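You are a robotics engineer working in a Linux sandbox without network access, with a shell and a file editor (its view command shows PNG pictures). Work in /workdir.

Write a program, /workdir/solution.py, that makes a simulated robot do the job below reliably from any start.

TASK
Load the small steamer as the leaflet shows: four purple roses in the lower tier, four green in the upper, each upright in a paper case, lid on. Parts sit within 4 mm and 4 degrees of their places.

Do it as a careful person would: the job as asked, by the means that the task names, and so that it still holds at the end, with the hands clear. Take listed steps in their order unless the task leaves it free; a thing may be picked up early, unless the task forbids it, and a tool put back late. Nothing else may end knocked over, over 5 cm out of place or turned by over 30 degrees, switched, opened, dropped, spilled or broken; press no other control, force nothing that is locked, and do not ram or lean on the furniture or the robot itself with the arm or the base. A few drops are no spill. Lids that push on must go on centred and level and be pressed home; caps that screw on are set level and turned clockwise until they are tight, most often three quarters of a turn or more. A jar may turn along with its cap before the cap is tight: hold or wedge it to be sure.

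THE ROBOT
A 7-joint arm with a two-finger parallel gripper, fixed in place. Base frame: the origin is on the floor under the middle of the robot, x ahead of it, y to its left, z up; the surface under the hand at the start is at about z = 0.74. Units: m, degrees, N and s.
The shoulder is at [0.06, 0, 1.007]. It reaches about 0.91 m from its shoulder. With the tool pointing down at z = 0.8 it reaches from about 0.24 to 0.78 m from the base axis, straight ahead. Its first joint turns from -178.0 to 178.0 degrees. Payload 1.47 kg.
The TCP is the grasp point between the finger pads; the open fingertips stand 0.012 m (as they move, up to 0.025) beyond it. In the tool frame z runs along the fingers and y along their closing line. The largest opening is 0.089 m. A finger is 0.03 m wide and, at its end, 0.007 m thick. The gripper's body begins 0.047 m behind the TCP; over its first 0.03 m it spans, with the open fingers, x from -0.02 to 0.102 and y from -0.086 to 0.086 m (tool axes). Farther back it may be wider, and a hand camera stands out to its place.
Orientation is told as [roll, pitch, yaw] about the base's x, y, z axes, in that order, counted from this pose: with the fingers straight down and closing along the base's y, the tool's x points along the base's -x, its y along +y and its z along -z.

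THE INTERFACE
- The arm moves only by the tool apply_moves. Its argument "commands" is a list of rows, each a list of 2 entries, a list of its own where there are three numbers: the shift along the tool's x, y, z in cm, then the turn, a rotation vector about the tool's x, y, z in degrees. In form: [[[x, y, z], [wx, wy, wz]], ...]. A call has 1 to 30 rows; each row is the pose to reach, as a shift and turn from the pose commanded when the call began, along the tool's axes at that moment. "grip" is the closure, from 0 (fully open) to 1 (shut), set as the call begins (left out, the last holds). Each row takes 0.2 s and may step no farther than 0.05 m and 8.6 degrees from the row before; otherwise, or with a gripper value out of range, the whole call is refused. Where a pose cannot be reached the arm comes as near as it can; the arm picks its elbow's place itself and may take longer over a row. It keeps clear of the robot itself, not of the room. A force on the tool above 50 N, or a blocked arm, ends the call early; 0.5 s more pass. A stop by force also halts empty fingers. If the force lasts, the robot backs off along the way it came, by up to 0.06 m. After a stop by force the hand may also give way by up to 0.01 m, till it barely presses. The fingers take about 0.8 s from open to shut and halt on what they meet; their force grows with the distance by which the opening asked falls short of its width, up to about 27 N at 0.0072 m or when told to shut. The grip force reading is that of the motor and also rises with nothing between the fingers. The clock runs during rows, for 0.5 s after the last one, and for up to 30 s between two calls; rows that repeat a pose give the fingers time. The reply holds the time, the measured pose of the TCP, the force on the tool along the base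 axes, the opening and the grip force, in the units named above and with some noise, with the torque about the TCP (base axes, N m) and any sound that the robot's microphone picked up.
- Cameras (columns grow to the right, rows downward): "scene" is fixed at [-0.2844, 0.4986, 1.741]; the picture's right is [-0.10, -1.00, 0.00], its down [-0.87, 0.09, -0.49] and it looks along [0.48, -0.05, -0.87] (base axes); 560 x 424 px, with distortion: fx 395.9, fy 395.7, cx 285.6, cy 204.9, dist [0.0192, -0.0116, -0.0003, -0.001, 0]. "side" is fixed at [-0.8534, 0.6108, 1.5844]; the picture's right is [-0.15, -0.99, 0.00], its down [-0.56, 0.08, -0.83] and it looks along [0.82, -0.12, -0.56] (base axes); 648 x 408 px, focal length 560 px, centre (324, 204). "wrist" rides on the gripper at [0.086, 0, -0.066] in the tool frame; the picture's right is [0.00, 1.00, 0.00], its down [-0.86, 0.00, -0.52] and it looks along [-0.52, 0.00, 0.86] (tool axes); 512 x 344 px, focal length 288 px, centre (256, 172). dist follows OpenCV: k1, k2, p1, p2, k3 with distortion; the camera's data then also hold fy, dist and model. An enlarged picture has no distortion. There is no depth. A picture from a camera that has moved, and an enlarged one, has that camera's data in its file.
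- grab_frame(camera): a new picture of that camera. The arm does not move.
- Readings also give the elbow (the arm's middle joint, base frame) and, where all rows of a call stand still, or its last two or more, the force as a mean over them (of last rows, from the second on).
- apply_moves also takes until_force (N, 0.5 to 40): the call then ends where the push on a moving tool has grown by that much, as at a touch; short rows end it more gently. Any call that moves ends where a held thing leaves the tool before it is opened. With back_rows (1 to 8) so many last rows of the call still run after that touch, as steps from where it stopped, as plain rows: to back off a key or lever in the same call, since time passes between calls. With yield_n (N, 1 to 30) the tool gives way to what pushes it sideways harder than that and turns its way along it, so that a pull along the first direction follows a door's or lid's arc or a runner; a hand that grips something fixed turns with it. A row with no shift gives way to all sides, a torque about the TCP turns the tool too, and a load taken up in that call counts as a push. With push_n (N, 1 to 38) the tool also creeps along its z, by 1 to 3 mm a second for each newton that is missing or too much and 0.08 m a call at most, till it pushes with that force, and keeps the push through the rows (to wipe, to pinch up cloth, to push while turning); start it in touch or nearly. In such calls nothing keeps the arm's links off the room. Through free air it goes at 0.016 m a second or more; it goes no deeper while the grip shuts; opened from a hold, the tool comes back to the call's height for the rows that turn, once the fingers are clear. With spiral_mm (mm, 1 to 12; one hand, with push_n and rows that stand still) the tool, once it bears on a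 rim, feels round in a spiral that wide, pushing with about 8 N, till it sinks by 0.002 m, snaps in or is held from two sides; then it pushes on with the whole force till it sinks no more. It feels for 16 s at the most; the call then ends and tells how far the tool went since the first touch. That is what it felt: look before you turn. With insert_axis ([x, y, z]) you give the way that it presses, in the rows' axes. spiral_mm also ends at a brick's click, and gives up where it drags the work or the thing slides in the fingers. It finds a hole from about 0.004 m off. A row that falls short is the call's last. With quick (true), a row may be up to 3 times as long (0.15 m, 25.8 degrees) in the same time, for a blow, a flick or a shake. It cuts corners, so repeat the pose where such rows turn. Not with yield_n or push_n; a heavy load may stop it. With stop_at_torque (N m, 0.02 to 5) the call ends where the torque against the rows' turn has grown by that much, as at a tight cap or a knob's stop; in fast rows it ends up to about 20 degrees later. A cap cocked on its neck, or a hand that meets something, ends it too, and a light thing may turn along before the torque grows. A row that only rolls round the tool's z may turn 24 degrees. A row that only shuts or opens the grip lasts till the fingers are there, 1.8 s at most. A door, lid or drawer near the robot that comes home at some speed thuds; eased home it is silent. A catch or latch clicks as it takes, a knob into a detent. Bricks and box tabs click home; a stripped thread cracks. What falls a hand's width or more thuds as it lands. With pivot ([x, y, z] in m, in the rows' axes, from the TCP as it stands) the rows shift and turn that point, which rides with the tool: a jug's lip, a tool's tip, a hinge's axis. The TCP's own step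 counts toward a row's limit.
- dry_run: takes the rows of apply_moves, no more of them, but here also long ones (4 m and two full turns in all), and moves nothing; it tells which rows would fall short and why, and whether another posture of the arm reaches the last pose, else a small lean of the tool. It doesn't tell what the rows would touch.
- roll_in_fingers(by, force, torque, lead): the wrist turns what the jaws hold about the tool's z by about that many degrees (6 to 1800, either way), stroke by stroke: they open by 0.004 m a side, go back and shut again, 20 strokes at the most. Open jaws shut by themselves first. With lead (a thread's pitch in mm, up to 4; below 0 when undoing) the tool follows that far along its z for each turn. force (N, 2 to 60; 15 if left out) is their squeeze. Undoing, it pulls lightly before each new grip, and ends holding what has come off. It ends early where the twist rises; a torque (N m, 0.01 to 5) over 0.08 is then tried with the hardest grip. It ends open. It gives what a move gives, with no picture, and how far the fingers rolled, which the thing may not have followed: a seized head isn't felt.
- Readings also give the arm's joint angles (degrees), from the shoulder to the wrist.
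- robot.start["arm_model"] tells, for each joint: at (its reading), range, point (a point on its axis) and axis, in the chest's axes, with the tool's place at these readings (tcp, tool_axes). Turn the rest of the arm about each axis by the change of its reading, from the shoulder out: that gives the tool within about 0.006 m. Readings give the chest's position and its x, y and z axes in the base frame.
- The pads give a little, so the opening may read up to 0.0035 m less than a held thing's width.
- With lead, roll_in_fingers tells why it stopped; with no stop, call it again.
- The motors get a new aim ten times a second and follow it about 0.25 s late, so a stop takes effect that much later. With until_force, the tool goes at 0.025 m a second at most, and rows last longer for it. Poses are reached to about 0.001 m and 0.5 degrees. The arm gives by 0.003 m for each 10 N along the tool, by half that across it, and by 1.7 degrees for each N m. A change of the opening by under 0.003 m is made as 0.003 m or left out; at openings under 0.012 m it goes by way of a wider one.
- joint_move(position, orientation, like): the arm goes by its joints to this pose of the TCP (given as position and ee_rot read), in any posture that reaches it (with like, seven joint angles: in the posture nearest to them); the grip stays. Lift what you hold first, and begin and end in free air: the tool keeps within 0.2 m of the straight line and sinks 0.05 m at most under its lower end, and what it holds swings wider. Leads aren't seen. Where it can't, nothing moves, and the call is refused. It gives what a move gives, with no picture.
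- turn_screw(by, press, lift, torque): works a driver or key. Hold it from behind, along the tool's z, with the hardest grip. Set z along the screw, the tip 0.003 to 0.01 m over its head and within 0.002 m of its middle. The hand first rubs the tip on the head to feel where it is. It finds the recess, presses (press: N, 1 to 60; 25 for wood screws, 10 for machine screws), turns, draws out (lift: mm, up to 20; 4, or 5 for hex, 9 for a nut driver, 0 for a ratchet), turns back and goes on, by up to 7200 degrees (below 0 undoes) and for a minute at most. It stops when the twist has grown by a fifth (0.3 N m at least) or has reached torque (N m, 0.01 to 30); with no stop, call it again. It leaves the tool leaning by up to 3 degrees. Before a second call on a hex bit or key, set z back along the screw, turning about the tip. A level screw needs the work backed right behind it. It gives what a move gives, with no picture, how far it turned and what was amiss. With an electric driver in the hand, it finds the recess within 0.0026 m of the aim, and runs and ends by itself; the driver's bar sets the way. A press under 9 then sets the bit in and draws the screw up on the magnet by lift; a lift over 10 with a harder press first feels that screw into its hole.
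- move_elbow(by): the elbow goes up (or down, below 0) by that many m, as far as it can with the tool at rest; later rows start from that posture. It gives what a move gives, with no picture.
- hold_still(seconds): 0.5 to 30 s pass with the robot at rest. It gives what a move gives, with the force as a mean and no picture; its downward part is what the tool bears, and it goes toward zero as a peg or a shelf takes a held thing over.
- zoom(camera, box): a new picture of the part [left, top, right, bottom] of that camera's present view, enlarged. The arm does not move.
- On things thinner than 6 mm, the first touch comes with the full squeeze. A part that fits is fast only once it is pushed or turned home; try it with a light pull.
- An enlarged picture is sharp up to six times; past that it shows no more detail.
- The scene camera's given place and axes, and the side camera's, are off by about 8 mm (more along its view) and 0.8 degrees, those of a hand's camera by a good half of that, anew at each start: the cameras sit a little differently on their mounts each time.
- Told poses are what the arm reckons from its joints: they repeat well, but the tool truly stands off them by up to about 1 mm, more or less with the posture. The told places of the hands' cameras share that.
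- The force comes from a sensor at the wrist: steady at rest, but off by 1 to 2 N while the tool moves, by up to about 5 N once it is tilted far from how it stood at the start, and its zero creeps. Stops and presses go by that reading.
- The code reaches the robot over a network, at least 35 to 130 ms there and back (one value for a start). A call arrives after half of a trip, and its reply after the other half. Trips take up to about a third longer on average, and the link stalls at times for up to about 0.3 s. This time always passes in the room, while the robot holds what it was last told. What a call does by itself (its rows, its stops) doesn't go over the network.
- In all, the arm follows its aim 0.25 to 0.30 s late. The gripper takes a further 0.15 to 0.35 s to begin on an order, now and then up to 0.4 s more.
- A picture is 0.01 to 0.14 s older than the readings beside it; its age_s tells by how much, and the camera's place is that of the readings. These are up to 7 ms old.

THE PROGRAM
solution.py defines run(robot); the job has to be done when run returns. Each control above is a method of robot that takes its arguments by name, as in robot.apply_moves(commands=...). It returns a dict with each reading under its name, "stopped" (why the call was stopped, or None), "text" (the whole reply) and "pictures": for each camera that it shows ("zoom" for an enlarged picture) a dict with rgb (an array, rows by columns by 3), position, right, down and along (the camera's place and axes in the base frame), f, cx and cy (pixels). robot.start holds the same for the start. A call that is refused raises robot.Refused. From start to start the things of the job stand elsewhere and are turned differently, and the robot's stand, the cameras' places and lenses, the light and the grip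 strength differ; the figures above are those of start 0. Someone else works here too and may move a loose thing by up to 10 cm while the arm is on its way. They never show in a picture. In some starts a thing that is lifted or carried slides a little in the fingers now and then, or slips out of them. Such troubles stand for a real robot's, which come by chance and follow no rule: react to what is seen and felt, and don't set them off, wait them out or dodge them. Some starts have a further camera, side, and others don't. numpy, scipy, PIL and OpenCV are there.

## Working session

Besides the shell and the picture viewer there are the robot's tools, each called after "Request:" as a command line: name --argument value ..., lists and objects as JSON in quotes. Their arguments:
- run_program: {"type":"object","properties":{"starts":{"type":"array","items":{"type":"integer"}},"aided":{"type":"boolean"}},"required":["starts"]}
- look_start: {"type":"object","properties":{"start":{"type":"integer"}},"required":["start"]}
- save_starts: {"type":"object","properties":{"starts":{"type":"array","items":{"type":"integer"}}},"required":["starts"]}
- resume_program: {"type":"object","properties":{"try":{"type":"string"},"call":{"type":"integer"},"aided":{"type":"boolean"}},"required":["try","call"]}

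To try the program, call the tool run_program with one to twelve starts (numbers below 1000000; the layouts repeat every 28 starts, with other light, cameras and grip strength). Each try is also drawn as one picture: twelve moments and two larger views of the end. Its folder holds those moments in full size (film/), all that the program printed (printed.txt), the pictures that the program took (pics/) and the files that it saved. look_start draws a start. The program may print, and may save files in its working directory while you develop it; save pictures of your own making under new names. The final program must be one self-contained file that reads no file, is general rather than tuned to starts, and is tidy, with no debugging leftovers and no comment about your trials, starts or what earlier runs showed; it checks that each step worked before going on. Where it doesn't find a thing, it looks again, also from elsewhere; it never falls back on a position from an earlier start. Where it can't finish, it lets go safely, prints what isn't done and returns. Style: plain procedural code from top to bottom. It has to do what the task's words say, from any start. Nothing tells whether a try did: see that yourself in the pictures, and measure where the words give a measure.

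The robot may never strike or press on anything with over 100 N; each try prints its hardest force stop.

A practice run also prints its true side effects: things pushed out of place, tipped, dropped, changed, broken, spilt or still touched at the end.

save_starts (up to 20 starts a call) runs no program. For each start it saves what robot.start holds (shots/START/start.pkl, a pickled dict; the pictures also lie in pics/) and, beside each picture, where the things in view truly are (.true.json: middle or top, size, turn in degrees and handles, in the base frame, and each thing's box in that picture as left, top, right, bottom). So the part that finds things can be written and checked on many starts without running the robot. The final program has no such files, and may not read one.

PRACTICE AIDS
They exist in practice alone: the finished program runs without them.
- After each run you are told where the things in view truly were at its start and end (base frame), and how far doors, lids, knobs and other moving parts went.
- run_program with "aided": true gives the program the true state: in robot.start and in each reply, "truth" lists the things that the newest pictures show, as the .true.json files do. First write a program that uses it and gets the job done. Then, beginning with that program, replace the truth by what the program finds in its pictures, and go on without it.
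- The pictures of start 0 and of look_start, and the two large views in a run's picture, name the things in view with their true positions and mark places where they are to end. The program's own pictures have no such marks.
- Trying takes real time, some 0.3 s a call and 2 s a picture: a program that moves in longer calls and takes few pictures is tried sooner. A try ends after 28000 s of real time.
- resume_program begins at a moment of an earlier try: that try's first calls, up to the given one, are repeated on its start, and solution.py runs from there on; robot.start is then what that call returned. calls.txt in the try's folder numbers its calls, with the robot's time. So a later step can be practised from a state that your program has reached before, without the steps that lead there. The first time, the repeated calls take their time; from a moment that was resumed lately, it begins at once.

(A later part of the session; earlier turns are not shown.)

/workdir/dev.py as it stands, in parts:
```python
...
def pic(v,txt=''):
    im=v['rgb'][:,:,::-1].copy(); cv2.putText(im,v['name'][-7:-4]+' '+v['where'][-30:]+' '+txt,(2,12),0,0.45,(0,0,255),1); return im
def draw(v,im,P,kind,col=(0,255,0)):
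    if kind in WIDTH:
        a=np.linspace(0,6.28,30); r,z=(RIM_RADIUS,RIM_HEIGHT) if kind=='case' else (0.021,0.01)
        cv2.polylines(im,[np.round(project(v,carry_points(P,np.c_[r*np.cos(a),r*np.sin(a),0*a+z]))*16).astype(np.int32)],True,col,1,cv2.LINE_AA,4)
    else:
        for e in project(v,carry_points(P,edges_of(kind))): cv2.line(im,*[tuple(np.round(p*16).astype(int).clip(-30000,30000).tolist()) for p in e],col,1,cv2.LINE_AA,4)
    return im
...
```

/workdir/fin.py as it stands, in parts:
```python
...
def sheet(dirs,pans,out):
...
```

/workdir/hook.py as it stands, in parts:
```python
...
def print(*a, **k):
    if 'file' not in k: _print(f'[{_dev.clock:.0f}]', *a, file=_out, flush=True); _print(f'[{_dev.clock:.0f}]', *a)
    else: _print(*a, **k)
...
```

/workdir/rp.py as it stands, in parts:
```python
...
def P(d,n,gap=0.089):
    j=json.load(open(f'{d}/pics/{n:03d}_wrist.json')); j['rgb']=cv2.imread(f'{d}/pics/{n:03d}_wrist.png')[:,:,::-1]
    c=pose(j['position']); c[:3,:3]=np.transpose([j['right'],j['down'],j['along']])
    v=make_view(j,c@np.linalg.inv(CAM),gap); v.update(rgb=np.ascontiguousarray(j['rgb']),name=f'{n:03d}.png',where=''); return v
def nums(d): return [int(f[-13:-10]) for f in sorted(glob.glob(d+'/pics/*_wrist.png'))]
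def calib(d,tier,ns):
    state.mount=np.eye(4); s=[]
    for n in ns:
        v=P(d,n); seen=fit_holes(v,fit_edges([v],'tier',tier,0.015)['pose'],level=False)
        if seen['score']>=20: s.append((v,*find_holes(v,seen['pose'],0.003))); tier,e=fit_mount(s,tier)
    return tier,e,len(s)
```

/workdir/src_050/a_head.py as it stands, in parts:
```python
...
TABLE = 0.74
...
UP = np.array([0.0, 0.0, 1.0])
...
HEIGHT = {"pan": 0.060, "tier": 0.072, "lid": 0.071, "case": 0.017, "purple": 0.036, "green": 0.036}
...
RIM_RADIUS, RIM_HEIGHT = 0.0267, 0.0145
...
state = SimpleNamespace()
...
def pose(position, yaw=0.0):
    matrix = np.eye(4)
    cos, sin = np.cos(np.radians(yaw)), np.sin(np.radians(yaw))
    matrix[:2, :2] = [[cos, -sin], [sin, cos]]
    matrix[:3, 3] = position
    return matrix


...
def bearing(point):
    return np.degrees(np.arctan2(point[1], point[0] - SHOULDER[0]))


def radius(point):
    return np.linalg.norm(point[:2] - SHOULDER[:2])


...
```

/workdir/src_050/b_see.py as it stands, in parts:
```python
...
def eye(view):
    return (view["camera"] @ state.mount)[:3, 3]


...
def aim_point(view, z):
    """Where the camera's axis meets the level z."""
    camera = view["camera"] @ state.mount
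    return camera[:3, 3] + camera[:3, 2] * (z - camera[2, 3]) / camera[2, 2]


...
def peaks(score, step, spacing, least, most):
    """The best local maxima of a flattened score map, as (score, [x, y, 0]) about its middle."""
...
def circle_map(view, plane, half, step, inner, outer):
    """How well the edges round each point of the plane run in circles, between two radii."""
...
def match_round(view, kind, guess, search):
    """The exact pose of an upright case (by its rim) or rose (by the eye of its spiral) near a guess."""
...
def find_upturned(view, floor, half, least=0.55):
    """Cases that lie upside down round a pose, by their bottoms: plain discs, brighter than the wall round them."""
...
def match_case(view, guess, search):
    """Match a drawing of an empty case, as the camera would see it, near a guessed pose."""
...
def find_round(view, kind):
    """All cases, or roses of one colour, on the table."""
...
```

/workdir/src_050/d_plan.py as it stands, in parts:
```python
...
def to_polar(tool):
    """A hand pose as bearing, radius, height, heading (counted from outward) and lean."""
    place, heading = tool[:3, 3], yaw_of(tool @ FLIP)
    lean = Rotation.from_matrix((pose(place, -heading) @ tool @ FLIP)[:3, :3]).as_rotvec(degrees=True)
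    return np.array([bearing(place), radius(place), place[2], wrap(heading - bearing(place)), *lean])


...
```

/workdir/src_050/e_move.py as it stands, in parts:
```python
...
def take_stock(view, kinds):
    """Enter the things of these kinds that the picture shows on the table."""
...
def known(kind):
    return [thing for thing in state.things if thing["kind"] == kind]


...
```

```bash
cd /workdir; ls runs/052_start139 runs/052_start139/pics | head -20; tail -110 runs/052_start139/calls.txt | tr '\n' ';' | cut -c1-3000; echo; cat x9.py; cat rp.py
```

```text
runs/052_start139:
calls.txt
film
film.png
pics
printed.txt
solution.py

runs/052_start139/pics:
000_scene.json
000_scene.png
000_side.json
000_side.png
000_wrist.json
000_wrist.png
005_wrist.json
005_wrist.png
007_wrist.json
007_wrist.png
010_wrist.json
356 741.9 s apply_moves;357 748.1 s apply_moves;358 748.2 s grab_frame;359 754.4 s apply_moves;360 758.2 s apply_moves;361 759.1 s apply_moves;362 760.0 s apply_moves;363 760.8 s apply_moves;364 765.6 s apply_moves;365 770.9 s apply_moves;366 771.0 s grab_frame;367 777.4 s apply_moves;368 781.8 s apply_moves;369 782.7 s apply_moves;370 783.5 s apply_moves;371 784.3 s apply_moves;372 788.1 s apply_moves;373 792.8 s apply_moves;374 794.5 s move_elbow;375 794.6 s grab_frame;376 800.8 s apply_moves;377 805.0 s apply_moves;378 805.9 s apply_moves;379 806.7 s apply_moves;380 807.5 s apply_moves;381 812.7 s apply_moves;382 818.0 s apply_moves;383 819.1 s move_elbow;384 819.3 s grab_frame;385 825.7 s apply_moves;386 829.8 s apply_moves;387 830.7 s apply_moves;388 831.5 s apply_moves;389 832.4 s apply_moves;390 836.2 s apply_moves;391 841.0 s apply_moves;392 843.1 s move_elbow;393 843.2 s grab_frame;394 849.6 s apply_moves;395 853.7 s apply_moves;396 854.6 s apply_moves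;397 855.4 s apply_moves;398 856.2 s apply_moves;399 860.1 s apply_moves;400 864.7 s apply_moves;401 866.6 s move_elbow;402 866.7 s grab_frame;403 873.0 s apply_moves;404 877.2 s apply_moves;405 878.0 s apply_moves;406 878.9 s apply_moves;407 879.7 s apply_moves;408 881.0 s apply_moves;409 886.4 s apply_moves;410 891.8 s apply_moves;411 893.3 s move_elbow;412 893.4 s grab_frame;413 899.9 s apply_moves;414 903.5 s apply_moves;415 904.4 s apply_moves;416 905.2 s apply_moves;417 906.0 s apply_moves;418 909.9 s apply_moves;419 914.5 s apply_moves;420 916.1 s move_elbow;421 916.2 s grab_frame;422 922.4 s apply_moves;423 926.2 s apply_moves;424 927.1 s apply_moves;425 928.0 s apply_moves;426 928.8 s apply_moves;427 933.5 s apply_moves;428 938.7 s apply_moves;429 939.6 s move_elbow;430 939.7 s grab_frame;431 946.5 s apply_moves;432 950.8 s apply_moves;433 951.6 s apply_moves;434 952.4 s apply_moves;435 953.3 s apply_moves;436 958.7 s apply_moves;437 964.1 s apply_moves;438 965.1 s move_elbow;439 965.2 s grab_frame;440 971.6 s apply_moves;441 975.9 s apply_moves;442 976.7 s apply_moves;443 977.6 s apply_moves;444 978.4 s apply_moves;445 982.4 s apply_moves;446 987.2 s apply_moves;447 989.0 s move_elbow;448 989.1 s grab_frame;449 995.4 s apply_moves;450 998.8 s apply_moves;451 999.6 s apply_moves;452 1000.5 s apply_moves;453 1001.3 s apply_moves;454 1002.5 s apply_moves;455 1007.0 s apply_moves;456 1012.0 s apply_moves;457 1013.1 s move_elbow;458 1013.2 s grab_frame;459 1019.8 s apply_moves;460 1023.1 s apply_moves;461 1024.0 s apply_moves;462 1024.8 s apply_moves;463 1025.6 s apply_moves;464 1027.8 s apply_moves;465 1029.9 s joint_move;



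_S={3: {'mount': [[0.999997, -0.001683, -0.001568, 0.003761], [0.001686, 0.999997, 0.001616, -0.003274], [0.001566, -0.001619, 0.999997, -0.008572], [0.0, 0.0, 0.0, 1.0]], 'white': [5.220399856567383, 5.18179988861084, 5.118000030517578], 'pan': [0.66, 0.065, 87.2], 'seen': [[0.661, 0.065], [0.631, 0.323], [0.475, 0.236], [0.411, 0.067], [0.633, -0.19], [0.49, -0.171], [0.399, -0.123], [0.382, -0.351], [0.361, -0.222], [0.633, -0.407], [0.602, -0.491], [0.496, -0.309], [0.494, -0.408], [0.43, 0.475], [0.305, 0.513], [0.356, 0.215], [0.675, 0.497], [0.349, 0.303], [0.328, 0.413], [0.447, 0.362]], 'things': [('lid', 0.4105, 0.0668, 87.1), ('green', 0.3818, -0.3513, 0.0), ('green', 0.6329, -0.4071, 0.0), ('green', 0.4963, -0.3088, 0.0), ('green', 0.4938, -0.4079, 0.0)]}, 2: {'mount': [[0.999987, -0.003481, 0.003712, -0.00106], [0.003445, 0.999947, 0.009722, -0.00477], [-0.003746, -0.00971, 0.999946, -0.004448], [0.0, 0.0, 0.0, 1.0]], 'white': [5.351900100708008, 5.308300018310547, 5.198500156402588], 'pan': [0.619, -0.103, 174.7], 'seen': [[0.638, 0.146], [0.617, -0.104], [0.472, 0.186], [0.34, 0.196], [0.372, 0.476], [0.406, 0.062], [0.62, -0.338], [0.452, -0.252], [0.36, -0.247], [0.355, -0.403], [0.467, -0.398], [0.408, -0.474], [0.457, -0.327], [0.448, -0.562], [0.576, -0.536], [0.506, 0.473], [0.595, 0.362], [0.495, 0.379]], 'things': [('tier', 0.6195, -0.3382, 91.6), ('green', 0.3596, -0.2466, 0.0), ('green', 0.4077, -0.4742, 0.0), ('green', 0.4571, -0.3265, 0.0), ('green', 0.4483, -0.5625, 0.0)]}}
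def run(robot):
    vars(state).update(robot=robot, held=None, inside=[], shades=[], doubts=[], tried=[], corrections=0)
    note(robot.start); n = 3 if robot.start["clock"] > 1000 else 2; S = _S[n]; _dev.clock = 0
    state.mount, state.white = np.array(S["mount"]), np.array(S["white"]); state.seen = [pose([*p, TABLE]) for p in S["seen"]]
    state.things = [{"kind": k, "pose": pose([x, y, TABLE], a), "score": 0.5} for k, x, y, a in S["things"]]
    x, y, a = S["pan"]; state.stack = [{"kind": k, "pose": pose([x, y, TABLE + z], a)} for k, z in (("pan", 0), ("tier", 0.0495), ("tier", 0.111))[:n]]
    persist(search, {"lid": 1})
    def one():
        inspect(); kind = "case" if n == 3 else "purple"
        while sum(t["kind"] == kind for t in state.inside) < 4:
            do_next_chore("green" if n == 3 else "purple"); inspect()
    print("RESULT", persist(one))
from dev import *
CAM=np.eye(4); CAM[:3,:3]=np.transpose([[0,1,0],[-0.857,0,-0.516],[-0.516,0,0.857]]); CAM[:3,3]=CAMERA_PLACE
def P(d,n,gap=0.089):
    j=json.load(open(f'{d}/pics/{n:03d}_wrist.json')); j['rgb']=cv2.imread(f'{d}/pics/{n:03d}_wrist.png')[:,:,::-1]
    c=pose(j['position']); c[:3,:3]=np.transpose([j['right'],j['down'],j['along']])
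    v=make_view(j,c@np.linalg.inv(CAM),gap); v.update(rgb=np.ascontiguousarray(j['rgb']),name=f'{n:03d}.png',where=''); return v
def nums(d): return [int(f[-13:-10]) for f in sorted(glob.glob(d+'/pics/*_wrist.png'))]
def calib(d,tier,ns):
    state.mount=np.eye(4); s=[]
    for n in ns:
        v=P(d,n); seen=fit_holes(v,fit_edges([v],'tier',tier,0.015)['pose'],level=False)
        if seen['score']>=20: s.append((v,*find_holes(v,seen['pose'],0.003))); tier,e=fit_mount(s,tier)
    return tier,e,len(s)
```

View /workdir/runs/052_start139/film.png

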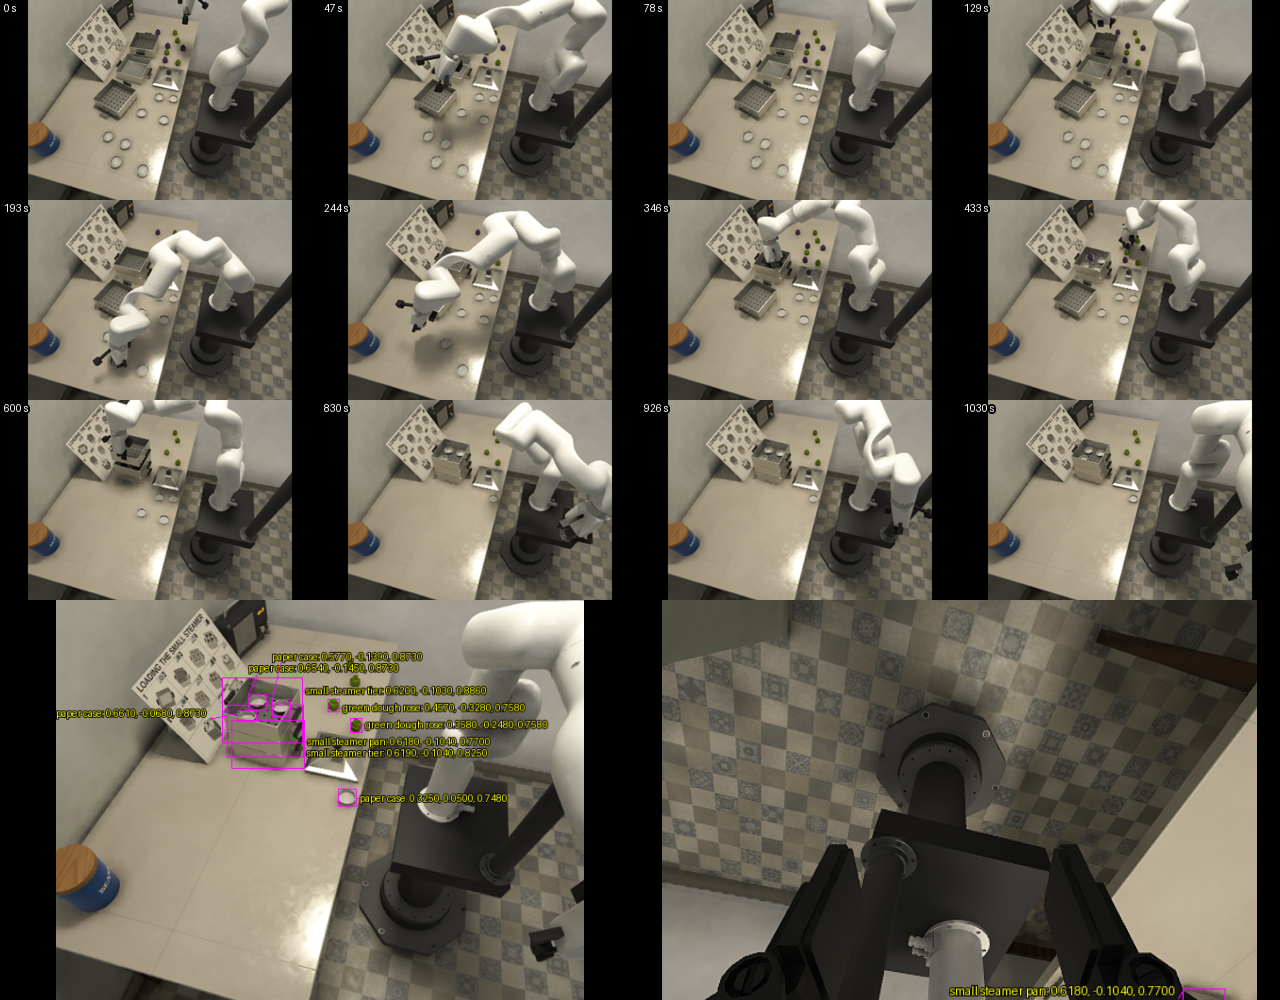

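```bash
cd /workdir; cat > t5.py <<'E'
from rp import *
d='runs/052_start139'; N=nums(d); state.mount=np.eye(4)
for n in N:
    if n<45 or n>300:
        v=P(d,n); print(n,to_polar(v['tool']).round(2), aim_point(v,TABLE).round(2))
ns=[n for n in N if n>300][-24:][:16]
sheet([pic(P(d,n)) for n in ns],4,scale=0.8)
E
python t5.py
```

```text
0 [ -48.98    0.43    1.04 -131.01   -0.02    0.09    0.  ] [ 0.48 -0.33  0.74]
5 [-48.9    0.53   1.08  -0.14   0.33 -31.1   -0.  ] [ 0.44 -0.43  0.74]
7 [-30.96   0.63   0.99   0.35  -0.37 -27.77   0.  ] [ 0.62 -0.34  0.74]
10 [-32.19   0.64   0.93  46.24   0.08 -25.12   0.  ] [ 0.62 -0.34  0.74]
12 [-30.36   0.66   0.9   89.35   0.23 -11.78  -0.  ] [ 0.62 -0.34  0.74]
15 [-31.06   0.65   0.88  -0.02   0.23 -14.77   0.  ] [ 0.62 -0.33  0.74]
17 [-29.68   0.64   0.93 -46.37  -0.21 -25.13  -0.  ] [ 0.62 -0.34  0.74]
20 [-31.84   0.65   0.9  -89.02  -0.16 -11.72  -0.  ] [ 0.62 -0.33  0.74]
22 [-31.7    0.53   1.08  -0.48  -0.05 -30.74   0.  ] [ 0.54 -0.3   0.74]
25 [-11.81   0.53   1.08   0.05  -0.06 -31.05  -0.  ] [ 0.62 -0.12  0.74]
27 [  8.17   0.53   1.08   0.04   0.15 -30.95   0.  ] [0.62 0.08 0.74]
30 [ 28.2    0.53   1.08   0.29  -0.15 -30.94   0.  ] [0.56 0.27 0.74]
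32 [ 48.18   0.53   1.08  -0.14  -0.07 -31.03  -0.  ] [0.44 0.42 0.74]
35 [ 68.2    0.53   1.08   0.05   0.09 -30.85   0.  ] [0.27 0.53 0.74]
39 [-51.96   0.53   1.08   0.02   0.21 -31.     0.  ] [ 0.41 -0.45  0.74]
43 [-71.8    0.53   1.08  -0.17  -0.34 -30.96  -0.  ] [ 0.24 -0.54  0.74]
302 [-6.67  0.53  0.92  0.16 -0.05  0.09  0.  ] [ 0.52 -0.05  0.74]
309 [-10.62   0.55   0.93   0.1   -0.03 -21.79  -0.  ] [ 0.61 -0.1   0.74]
311 [-10.51   0.55   0.93   0.01   0.   -21.74   0.  ] [ 0.61 -0.1   0.74]
314 [ 15.66   0.58   0.94 -46.3    0.05 -25.23  -0.  ] [0.64 0.15 0.74]
316 [ 12.71   0.58   0.94  46.19  -0.15 -25.08  -0.  ] [0.64 0.14 0.74]
319 [18.76  0.52  0.86 56.13  0.26  0.34 -0.  ] [0.55 0.14 0.74]
329 [-2.05  0.57  0.95 -2.62  0.12  0.2  -0.  ] [ 0.55 -0.01  0.74]
337 [-10.55   0.54   0.99   0.19  -0.35 -27.98  -0.  ] [ 0.61 -0.1   0.74]
339 [-10.52   0.54   0.99   0.05   0.16 -27.75   0.  ] [ 0.61 -0.1   0.74]
342 [ 25.33   0.45   0.82 -73.09   0.06 -14.83   0.  ] [0.48 0.18 0.74]
349 [ 25.38   0.45   0.8  -73.16   0.07 -14.85  -0.  ] [0.48 0.18 0.74]
352 [-13.32   0.61   0.98 -36.28  -0.09 -15.26  -0.  ] [ 0.63 -0.12  0.74]
359 [-10.49   0.54   0.99   0.14  -0.15 -27.74  -0.  ] [ 0.61 -0.1   0.74]
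364 [ 10.64   0.35   0.82 -85.13   0.03 -19.9   -0.  ] [0.41 0.04 0.74]
371 [ 10.65   0.35   0.8  -85.06  -0.45 -19.87   0.  ] [0.41 0.04 0.74]
374 [ -6.88   0.6    0.98  48.21   0.32 -20.33   0.  ] [ 0.65 -0.07  0.74]
381 [-10.53   0.54   0.99   0.04   0.   -28.03   0.  ] [ 0.61 -0.1   0.74]
386 [ 36.18   0.34   0.82 -85.35   0.   -19.54   0.  ] [0.35 0.18 0.74]
393 [ 36.2    0.35   0.8  -85.17  -0.21 -19.7    0.  ] [0.36 0.18 0.74]
396 [ -14.5     0.54    0.98 -126.47    0.18  -19.96   -0.  ] [ 0.59 -0.13  0.74]
404 [-10.5    0.54   0.99  -0.42   0.01 -27.47   0.  ] [ 0.61 -0.1   0.74]
412 [-10.49   0.54   0.99   0.01   0.22 -27.54  -0.  ] [ 0.61 -0.1   0.74]
422 [-10.55   0.54   0.99   0.14   0.25 -27.8    0.  ] [ 0.61 -0.1   0.74]
431 [-10.7    0.53   0.99   0.14   0.15 -27.81   0.  ] [ 0.61 -0.1   0.74]
441 [-10.69   0.53   0.99  -0.1   -0.   -27.78  -0.  ] [ 0.61 -0.1   0.74]
450 [-10.52   0.54   0.99  -0.04   0.06 -28.15  -0.  ] [ 0.61 -0.1   0.74]
461 [-10.59   0.54   0.99   0.2   -0.03 -27.97   0.  ] [ 0.61 -0.1   0.74]
470 [-10.52   0.54   0.99   0.15  -0.08 -28.18   0.  ] [ 0.61 -0.1   0.74]
480 [-10.45   0.54   0.99   0.07   0.09 -28.04   0.  ] [ 0.61 -0.1   0.74]
489 [-10.63   0.54   0.99  -0.12   0.23 -27.63  -0.  ] [ 0.61 -0.1   0.74]
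499 [-10.6    0.54   0.99  -0.09   0.24 -27.76  -0.  ] [ 0.61 -0.1   0.74]
509 [-10.5    0.54   0.99  -0.03   0.19 -27.7   -0.  ] [ 0.61 -0.1   0.74]
```

View /workdir/v/t.png

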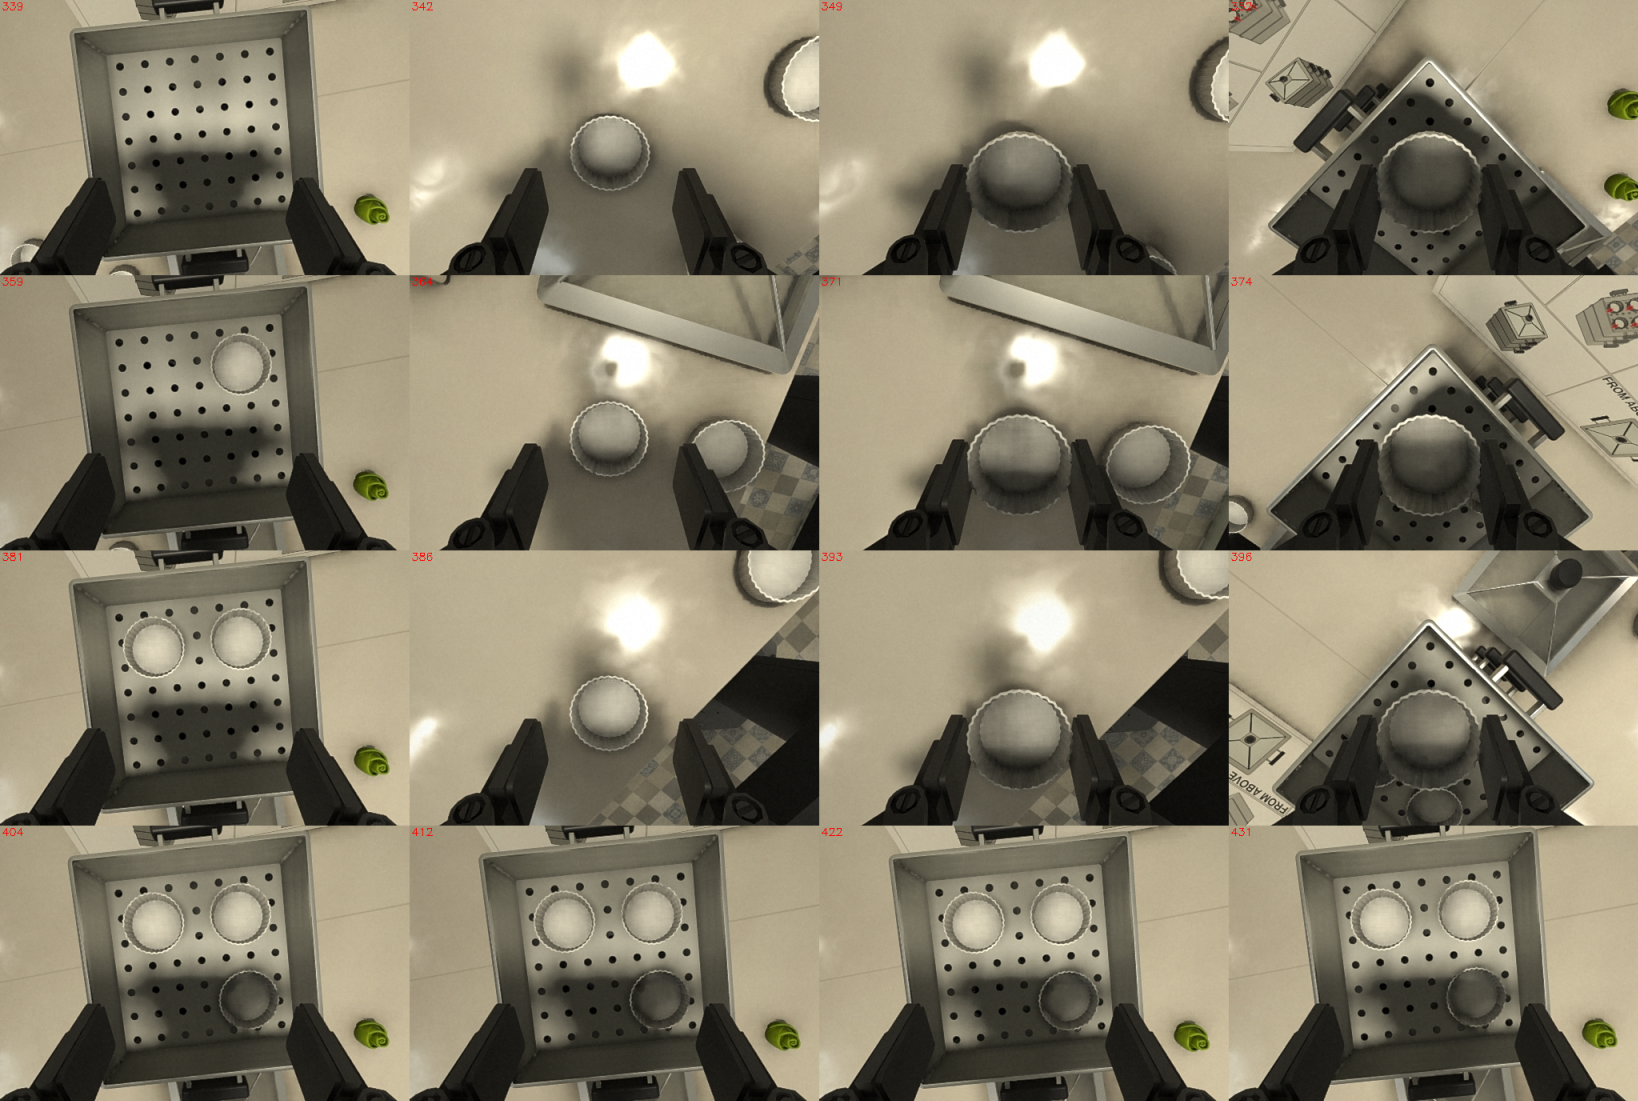

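```bash
cd /workdir; cat > t5.py <<'E'
from rp import *
d='runs/052_start139'; N=nums(d)
print(calib(d,pose([0.62,-0.337,0.74],92),[7,10,12,15,17,20])[1:])
vars(state).update(things=[],stack=[],seen=[],inside=[],tried=[],shades=[])
ims=[]
for n in (5,22,25,27,30,32,35,39,43):
    v=P(d,n); state.shades.append(v["colour"][v["grey"] > np.median(v["grey"])][::50]); state.white=np.median(np.concatenate(state.shades),0)
    take_stock(v,list(HEIGHT)); f=find_round(v,'case')
    print(n,[(t['pose'][:2,3].round(3).tolist(),round(float(t['score']),2),t.get('slope')) for t in f])
    im=pic(v)
    for t in f: draw(v,im,t['pose'],'case')
    ims.append(im)
print([(t['kind'],t['pose'][:2,3].round(3).tolist()) for t in state.things])
sheet(ims,3)
E
python t5.py
```

```text
(np.float64(0.19125227514049925), 6)
5 []
22 []
25 [([0.405, 0.061], 0.69, None)]
27 [([0.473, 0.188], 0.71, None), ([0.495, 0.382], 0.71, None), ([0.595, 0.366], 0.7, None), ([0.406, 0.059], 0.68, None)]
30 [([0.407, 0.058], 0.74, None), ([0.341, 0.199], 0.72, None), ([0.596, 0.365], 0.7, None), ([0.37, 0.48], 0.69, None), ([0.506, 0.475], 0.68, None), ([0.496, 0.381], 0.64, None), ([0.474, 0.187], 0.48, None)]
32 [([0.507, 0.473], 0.79, None), ([0.497, 0.379], 0.74, None), ([0.343, 0.198], 0.73, None), ([0.597, 0.364], 0.72, None), ([0.372, 0.479], 0.69, None)]
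35 [([0.507, 0.474], 0.76, None), ([0.597, 0.365], 0.73, None), ([0.498, 0.38], 0.72, None), ([0.373, 0.479], 0.69, None)]
39 []
43 []
[('tier', [0.62, -0.337]), ('pan', [0.618, -0.103]), ('lid', [0.389, -0.102]), ('tier', [0.638, 0.147]), ('case', [0.407, 0.058]), ('case', [0.474, 0.187]), ('case', [0.343, 0.198]), ('case', [0.507, 0.474]), ('case', [0.597, 0.365]), ('case', [0.498, 0.38]), ('case', [0.373, 0.479]), ('purple', [0.45, -0.251]), ('green', [0.456, -0.327]), ('green', [0.358, -0.246]), ('purple', [0.353, -0.402]), ('purple', [0.467, -0.397]), ('purple', [0.578, -0.534]), ('green', [0.409, -0.474]), ('green', [0.447, -0.561])]
```

View /workdir/v/t.png

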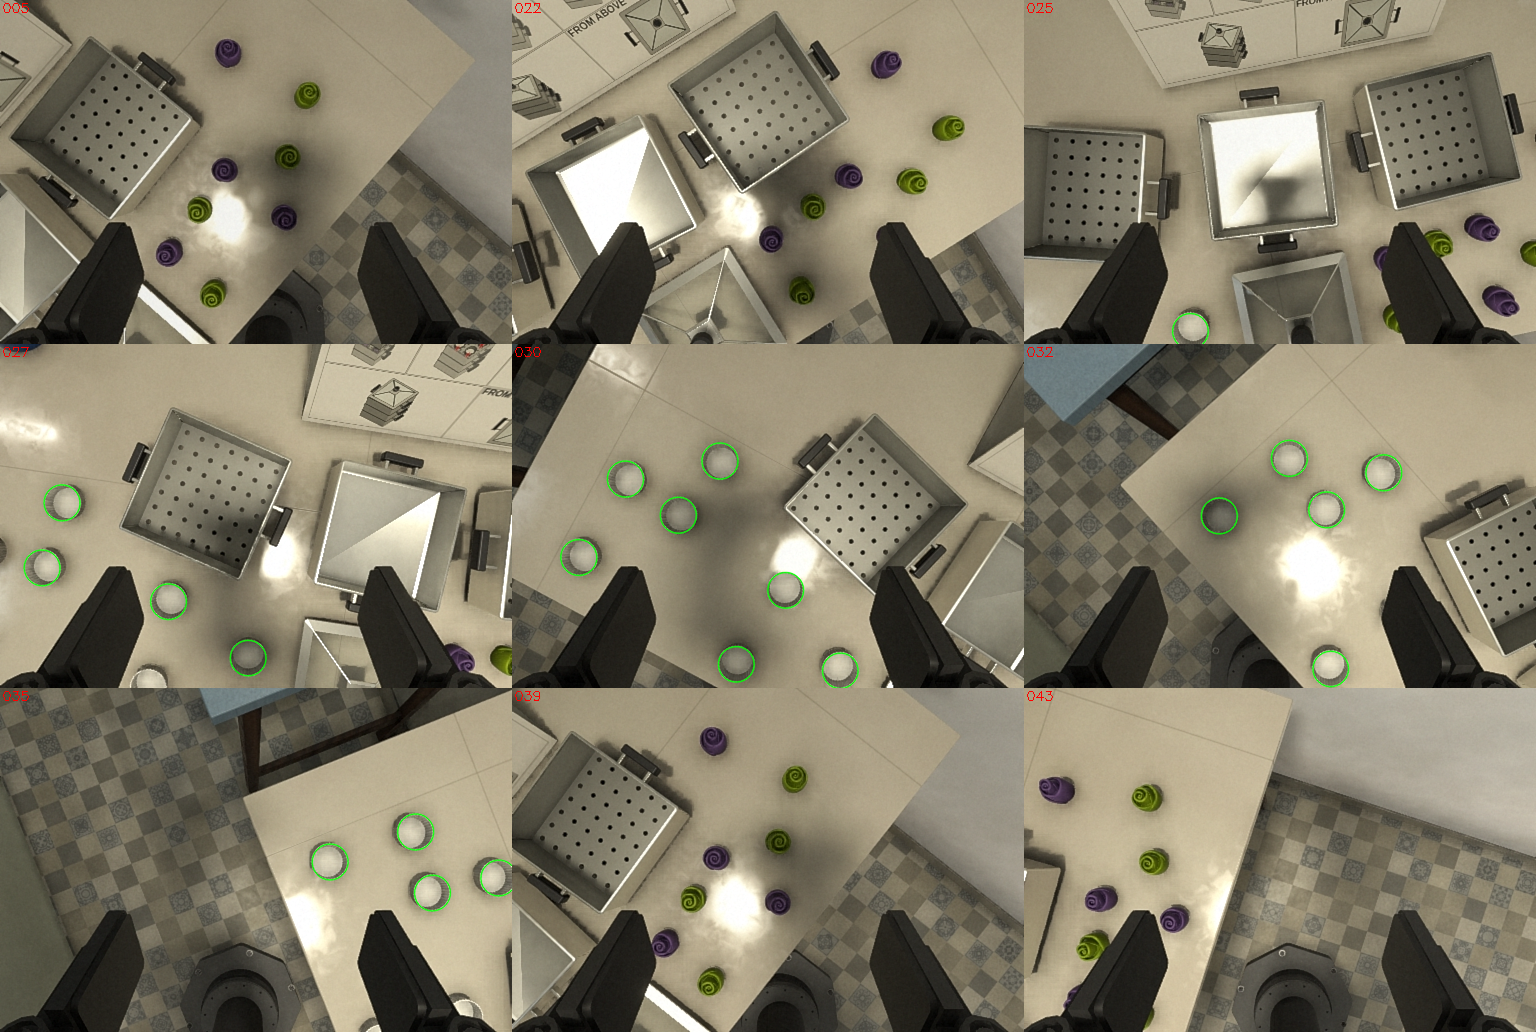

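```bash
cd /workdir; cat > t5.py <<'E'
from rp import *
d='runs/052_start139'; N=nums(d)
print(calib(d,pose([0.62,-0.337,0.74],92),[7,10,12,15,17,20])[1:])
vars(state).update(things=[],stack=[],seen=[],inside=[],tried=[],shades=[])
ims=[]
for n in [n for n in N if 21<n<85]:
    v=P(d,n); p=to_polar(v['tool'])
    if p[2]<1.0: break
    state.shades.append(v["colour"][v["grey"] > np.median(v["grey"])][::50]); state.white=np.median(np.concatenate(state.shades),0)
    take_stock(v,list(HEIGHT)); f=find_round(v,'case')
    print(n,p[:3].round(2),len(known('case')),[(t['pose'][:2,3].round(3).tolist(),round(float(t['score']),2),t.get('slope')) for t in f if n>43])
    im=pic(v)
    for t in f: draw(v,im,t['pose'],'case')
    if n>43: ims.append(im)
print([(t['kind'],t['pose'][:2,3].round(3).tolist()) for t in state.things])
sheet(ims,4,scale=0.8)
E
python t5.py
```

```text
(np.float64(0.19125227514049925), 6)
22 [-31.7    0.53   1.08] 0 []
25 [-11.81   0.53   1.08] 1 []
27 [8.17 0.53 1.08] 4 []
30 [28.2   0.53  1.08] 7 []
32 [48.18  0.53  1.08] 7 []
35 [68.2   0.53  1.08] 7 []
39 [-51.96   0.53   1.08] 7 []
43 [-71.8    0.53   1.08] 7 []
47 [-71.85   0.64   1.08] 7 []
49 [-49.82   0.64   1.08] 7 []
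52 [-27.82   0.64   1.08] 7 []
54 [-5.83  0.64  1.08] 7 []
57 [16.14  0.64  1.08] 7 [([0.505, 0.475], 0.68, None)]
60 [38.2   0.64  1.08] 7 [([0.497, 0.38], 0.66, None), ([0.597, 0.364], 0.66, None), ([0.506, 0.474], 0.61, None)]
62 [60.16  0.64  1.08] 7 [([0.598, 0.364], 0.78, None), ([0.508, 0.473], 0.65, None), ([0.373, 0.479], 0.5, None)]
65 [60.15  0.47  1.08] 7 [([0.372, 0.478], 0.81, None), ([0.343, 0.198], 0.73, None), ([0.474, 0.187], 0.72, None), ([0.496, 0.379], 0.72, None), ([0.595, 0.364], 0.68, None)]
[('tier', [0.62, -0.337]), ('pan', [0.618, -0.103]), ('lid', [0.389, -0.102]), ('tier', [0.638, 0.147]), ('case', [0.407, 0.058]), ('purple', [0.45, -0.251]), ('green', [0.358, -0.246]), ('purple', [0.465, -0.399]), ('purple', [0.353, -0.403]), ('green', [0.408, -0.475]), ('purple', [0.578, -0.536]), ('green', [0.455, -0.328]), ('green', [0.448, -0.563]), ('case', [0.508, 0.473]), ('case', [0.372, 0.478]), ('case', [0.343, 0.198]), ('case', [0.474, 0.187]), ('case', [0.496, 0.379]), ('case', [0.595, 0.364])]
```

View /workdir/v/t.png

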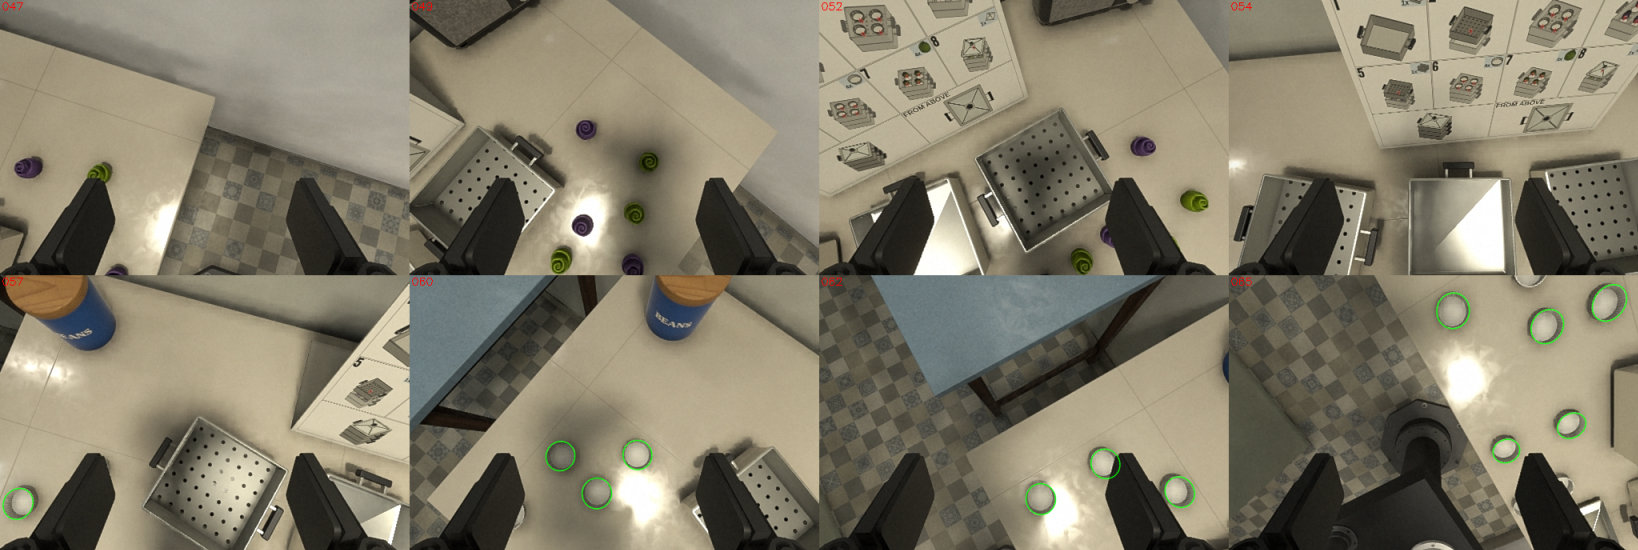

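```bash
cd /workdir; cat > t5.py <<'E'
from rp import *
d='runs/052_start139'; N=nums(d)
print(calib(d,pose([0.62,-0.337,0.74],92),[7,10,12,15,17,20])[1:]); print([n for n in N if 60<n<85])
state.white=np.array([5.3,5.3,5.2])
for n in (65,):
    view=P(d,n); step,half=0.002,0.4; plane = pose(aim_point(view, TABLE + RIM_HEIGHT)); print('aim',plane[:3,3])
    im=cv2.resize(pic(view),None,fx=1,fy=1)
    for roundness, spot in peaks(circle_map(view, plane, half, step, 0.0195, 0.0285), step, 0.05, 0.25, 20):
        guess = plane @ pose(spot - UP * RIM_HEIGHT)
        whole = match_case(view, match_case(view, guess, 0.015)["pose"], 0.005); rim = match_round(view, 'case', guess, 0.012)
        print(guess[:2,3].round(3),'r',round(radius(guess[:3,3]),2),'b',round(bearing(guess[:3,3])),'round %.2f whole %.2f rim %.2f'%(roundness,whole['score'],rim['score']))
        draw(view,im,guess,'case')
    for t in find_upturned(view, plane @ pose(-UP * RIM_HEIGHT), 0.3,0.3):
        print('upturned',t['pose'][:2,3].round(3),round(t['score'],2)); draw(view,im,t['pose'],'case',(0,0,255))
    sheet([im],1,scale=2)
v=P(d,N[-1]); 
for f in sorted(glob.glob(d+'/pics/*_wrist.json'))[-3:]: print(f, json.load(open(f))['position'])
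E
python t5.py
```

```text
(np.float64(0.19125227514049925), 6)
[62, 65, 68, 70, 73, 75, 78]
aim [0.26 0.34 0.75]
[0.34 0.2 ] r 0.35 b 35 round 0.71 whole 0.73 rim 0.74
[0.58 0.37] r 0.64 b 35 round 0.70 whole 0.68 rim 0.63
[0.47 0.2 ] r 0.45 b 26 round 0.69 whole 0.68 rim 0.67
[0.49 0.38] r 0.58 b 42 round 0.69 whole 0.70 rim 0.72
[0.37 0.48] r 0.57 b 57 round 0.60 whole 0.71 rim 0.80
[0.32 0.35] r 0.43 b 53 round 0.36 whole 0.46 rim 0.11
[0.07 0.28] r 0.28 b 88 round 0.33 whole 0.29 rim 0.28
[0.26 0.03] r 0.2 b 8 round 0.32 whole 0.41 rim 0.29
[-0.1   0.16] r 0.23 b 135 round 0.32 whole 0.23 rim 0.55
[0.21 0.06] r 0.16 b 20 round 0.32 whole 0.22 rim 0.28
[0.59 0.24] r 0.58 b 24 round 0.31 whole 0.21 rim 0.14
[0.49 0.47] r 0.64 b 47 round 0.30 whole 0.00 rim 0.45
[0.21 0.13] r 0.2 b 41 round 0.30 whole 0.44 rim 0.26
[ 0.21 -0.01] r 0.15 b -3 round 0.29 whole 0.41 rim 0.29
[0.2  0.29] r 0.32 b 63 round 0.29 whole 0.32 rim 0.27
[0.21 0.19] r 0.24 b 51 round 0.29 whole 0.16 rim 0.29
[ 0.55 -0.01] r 0.49 b -2 round 0.28 whole 0.00 rim 0.10
[0.14 0.2 ] r 0.22 b 67 round 0.28 whole 0.21 rim 0.29
[0.17 0.28] r 0.3 b 67 round 0.27 whole 0.19 rim 0.26
[ 0.45 -0.01] r 0.39 b -2 round 0.26 whole 0.00 rim 0.14
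runs/052_start139/pics/489_wrist.json [0.6321, -0.1078, 1.0855]
runs/052_start139/pics/499_wrist.json [0.6307, -0.1072, 1.0858]
runs/052_start139/pics/509_wrist.json [0.6327, -0.1065, 1.0863]
```

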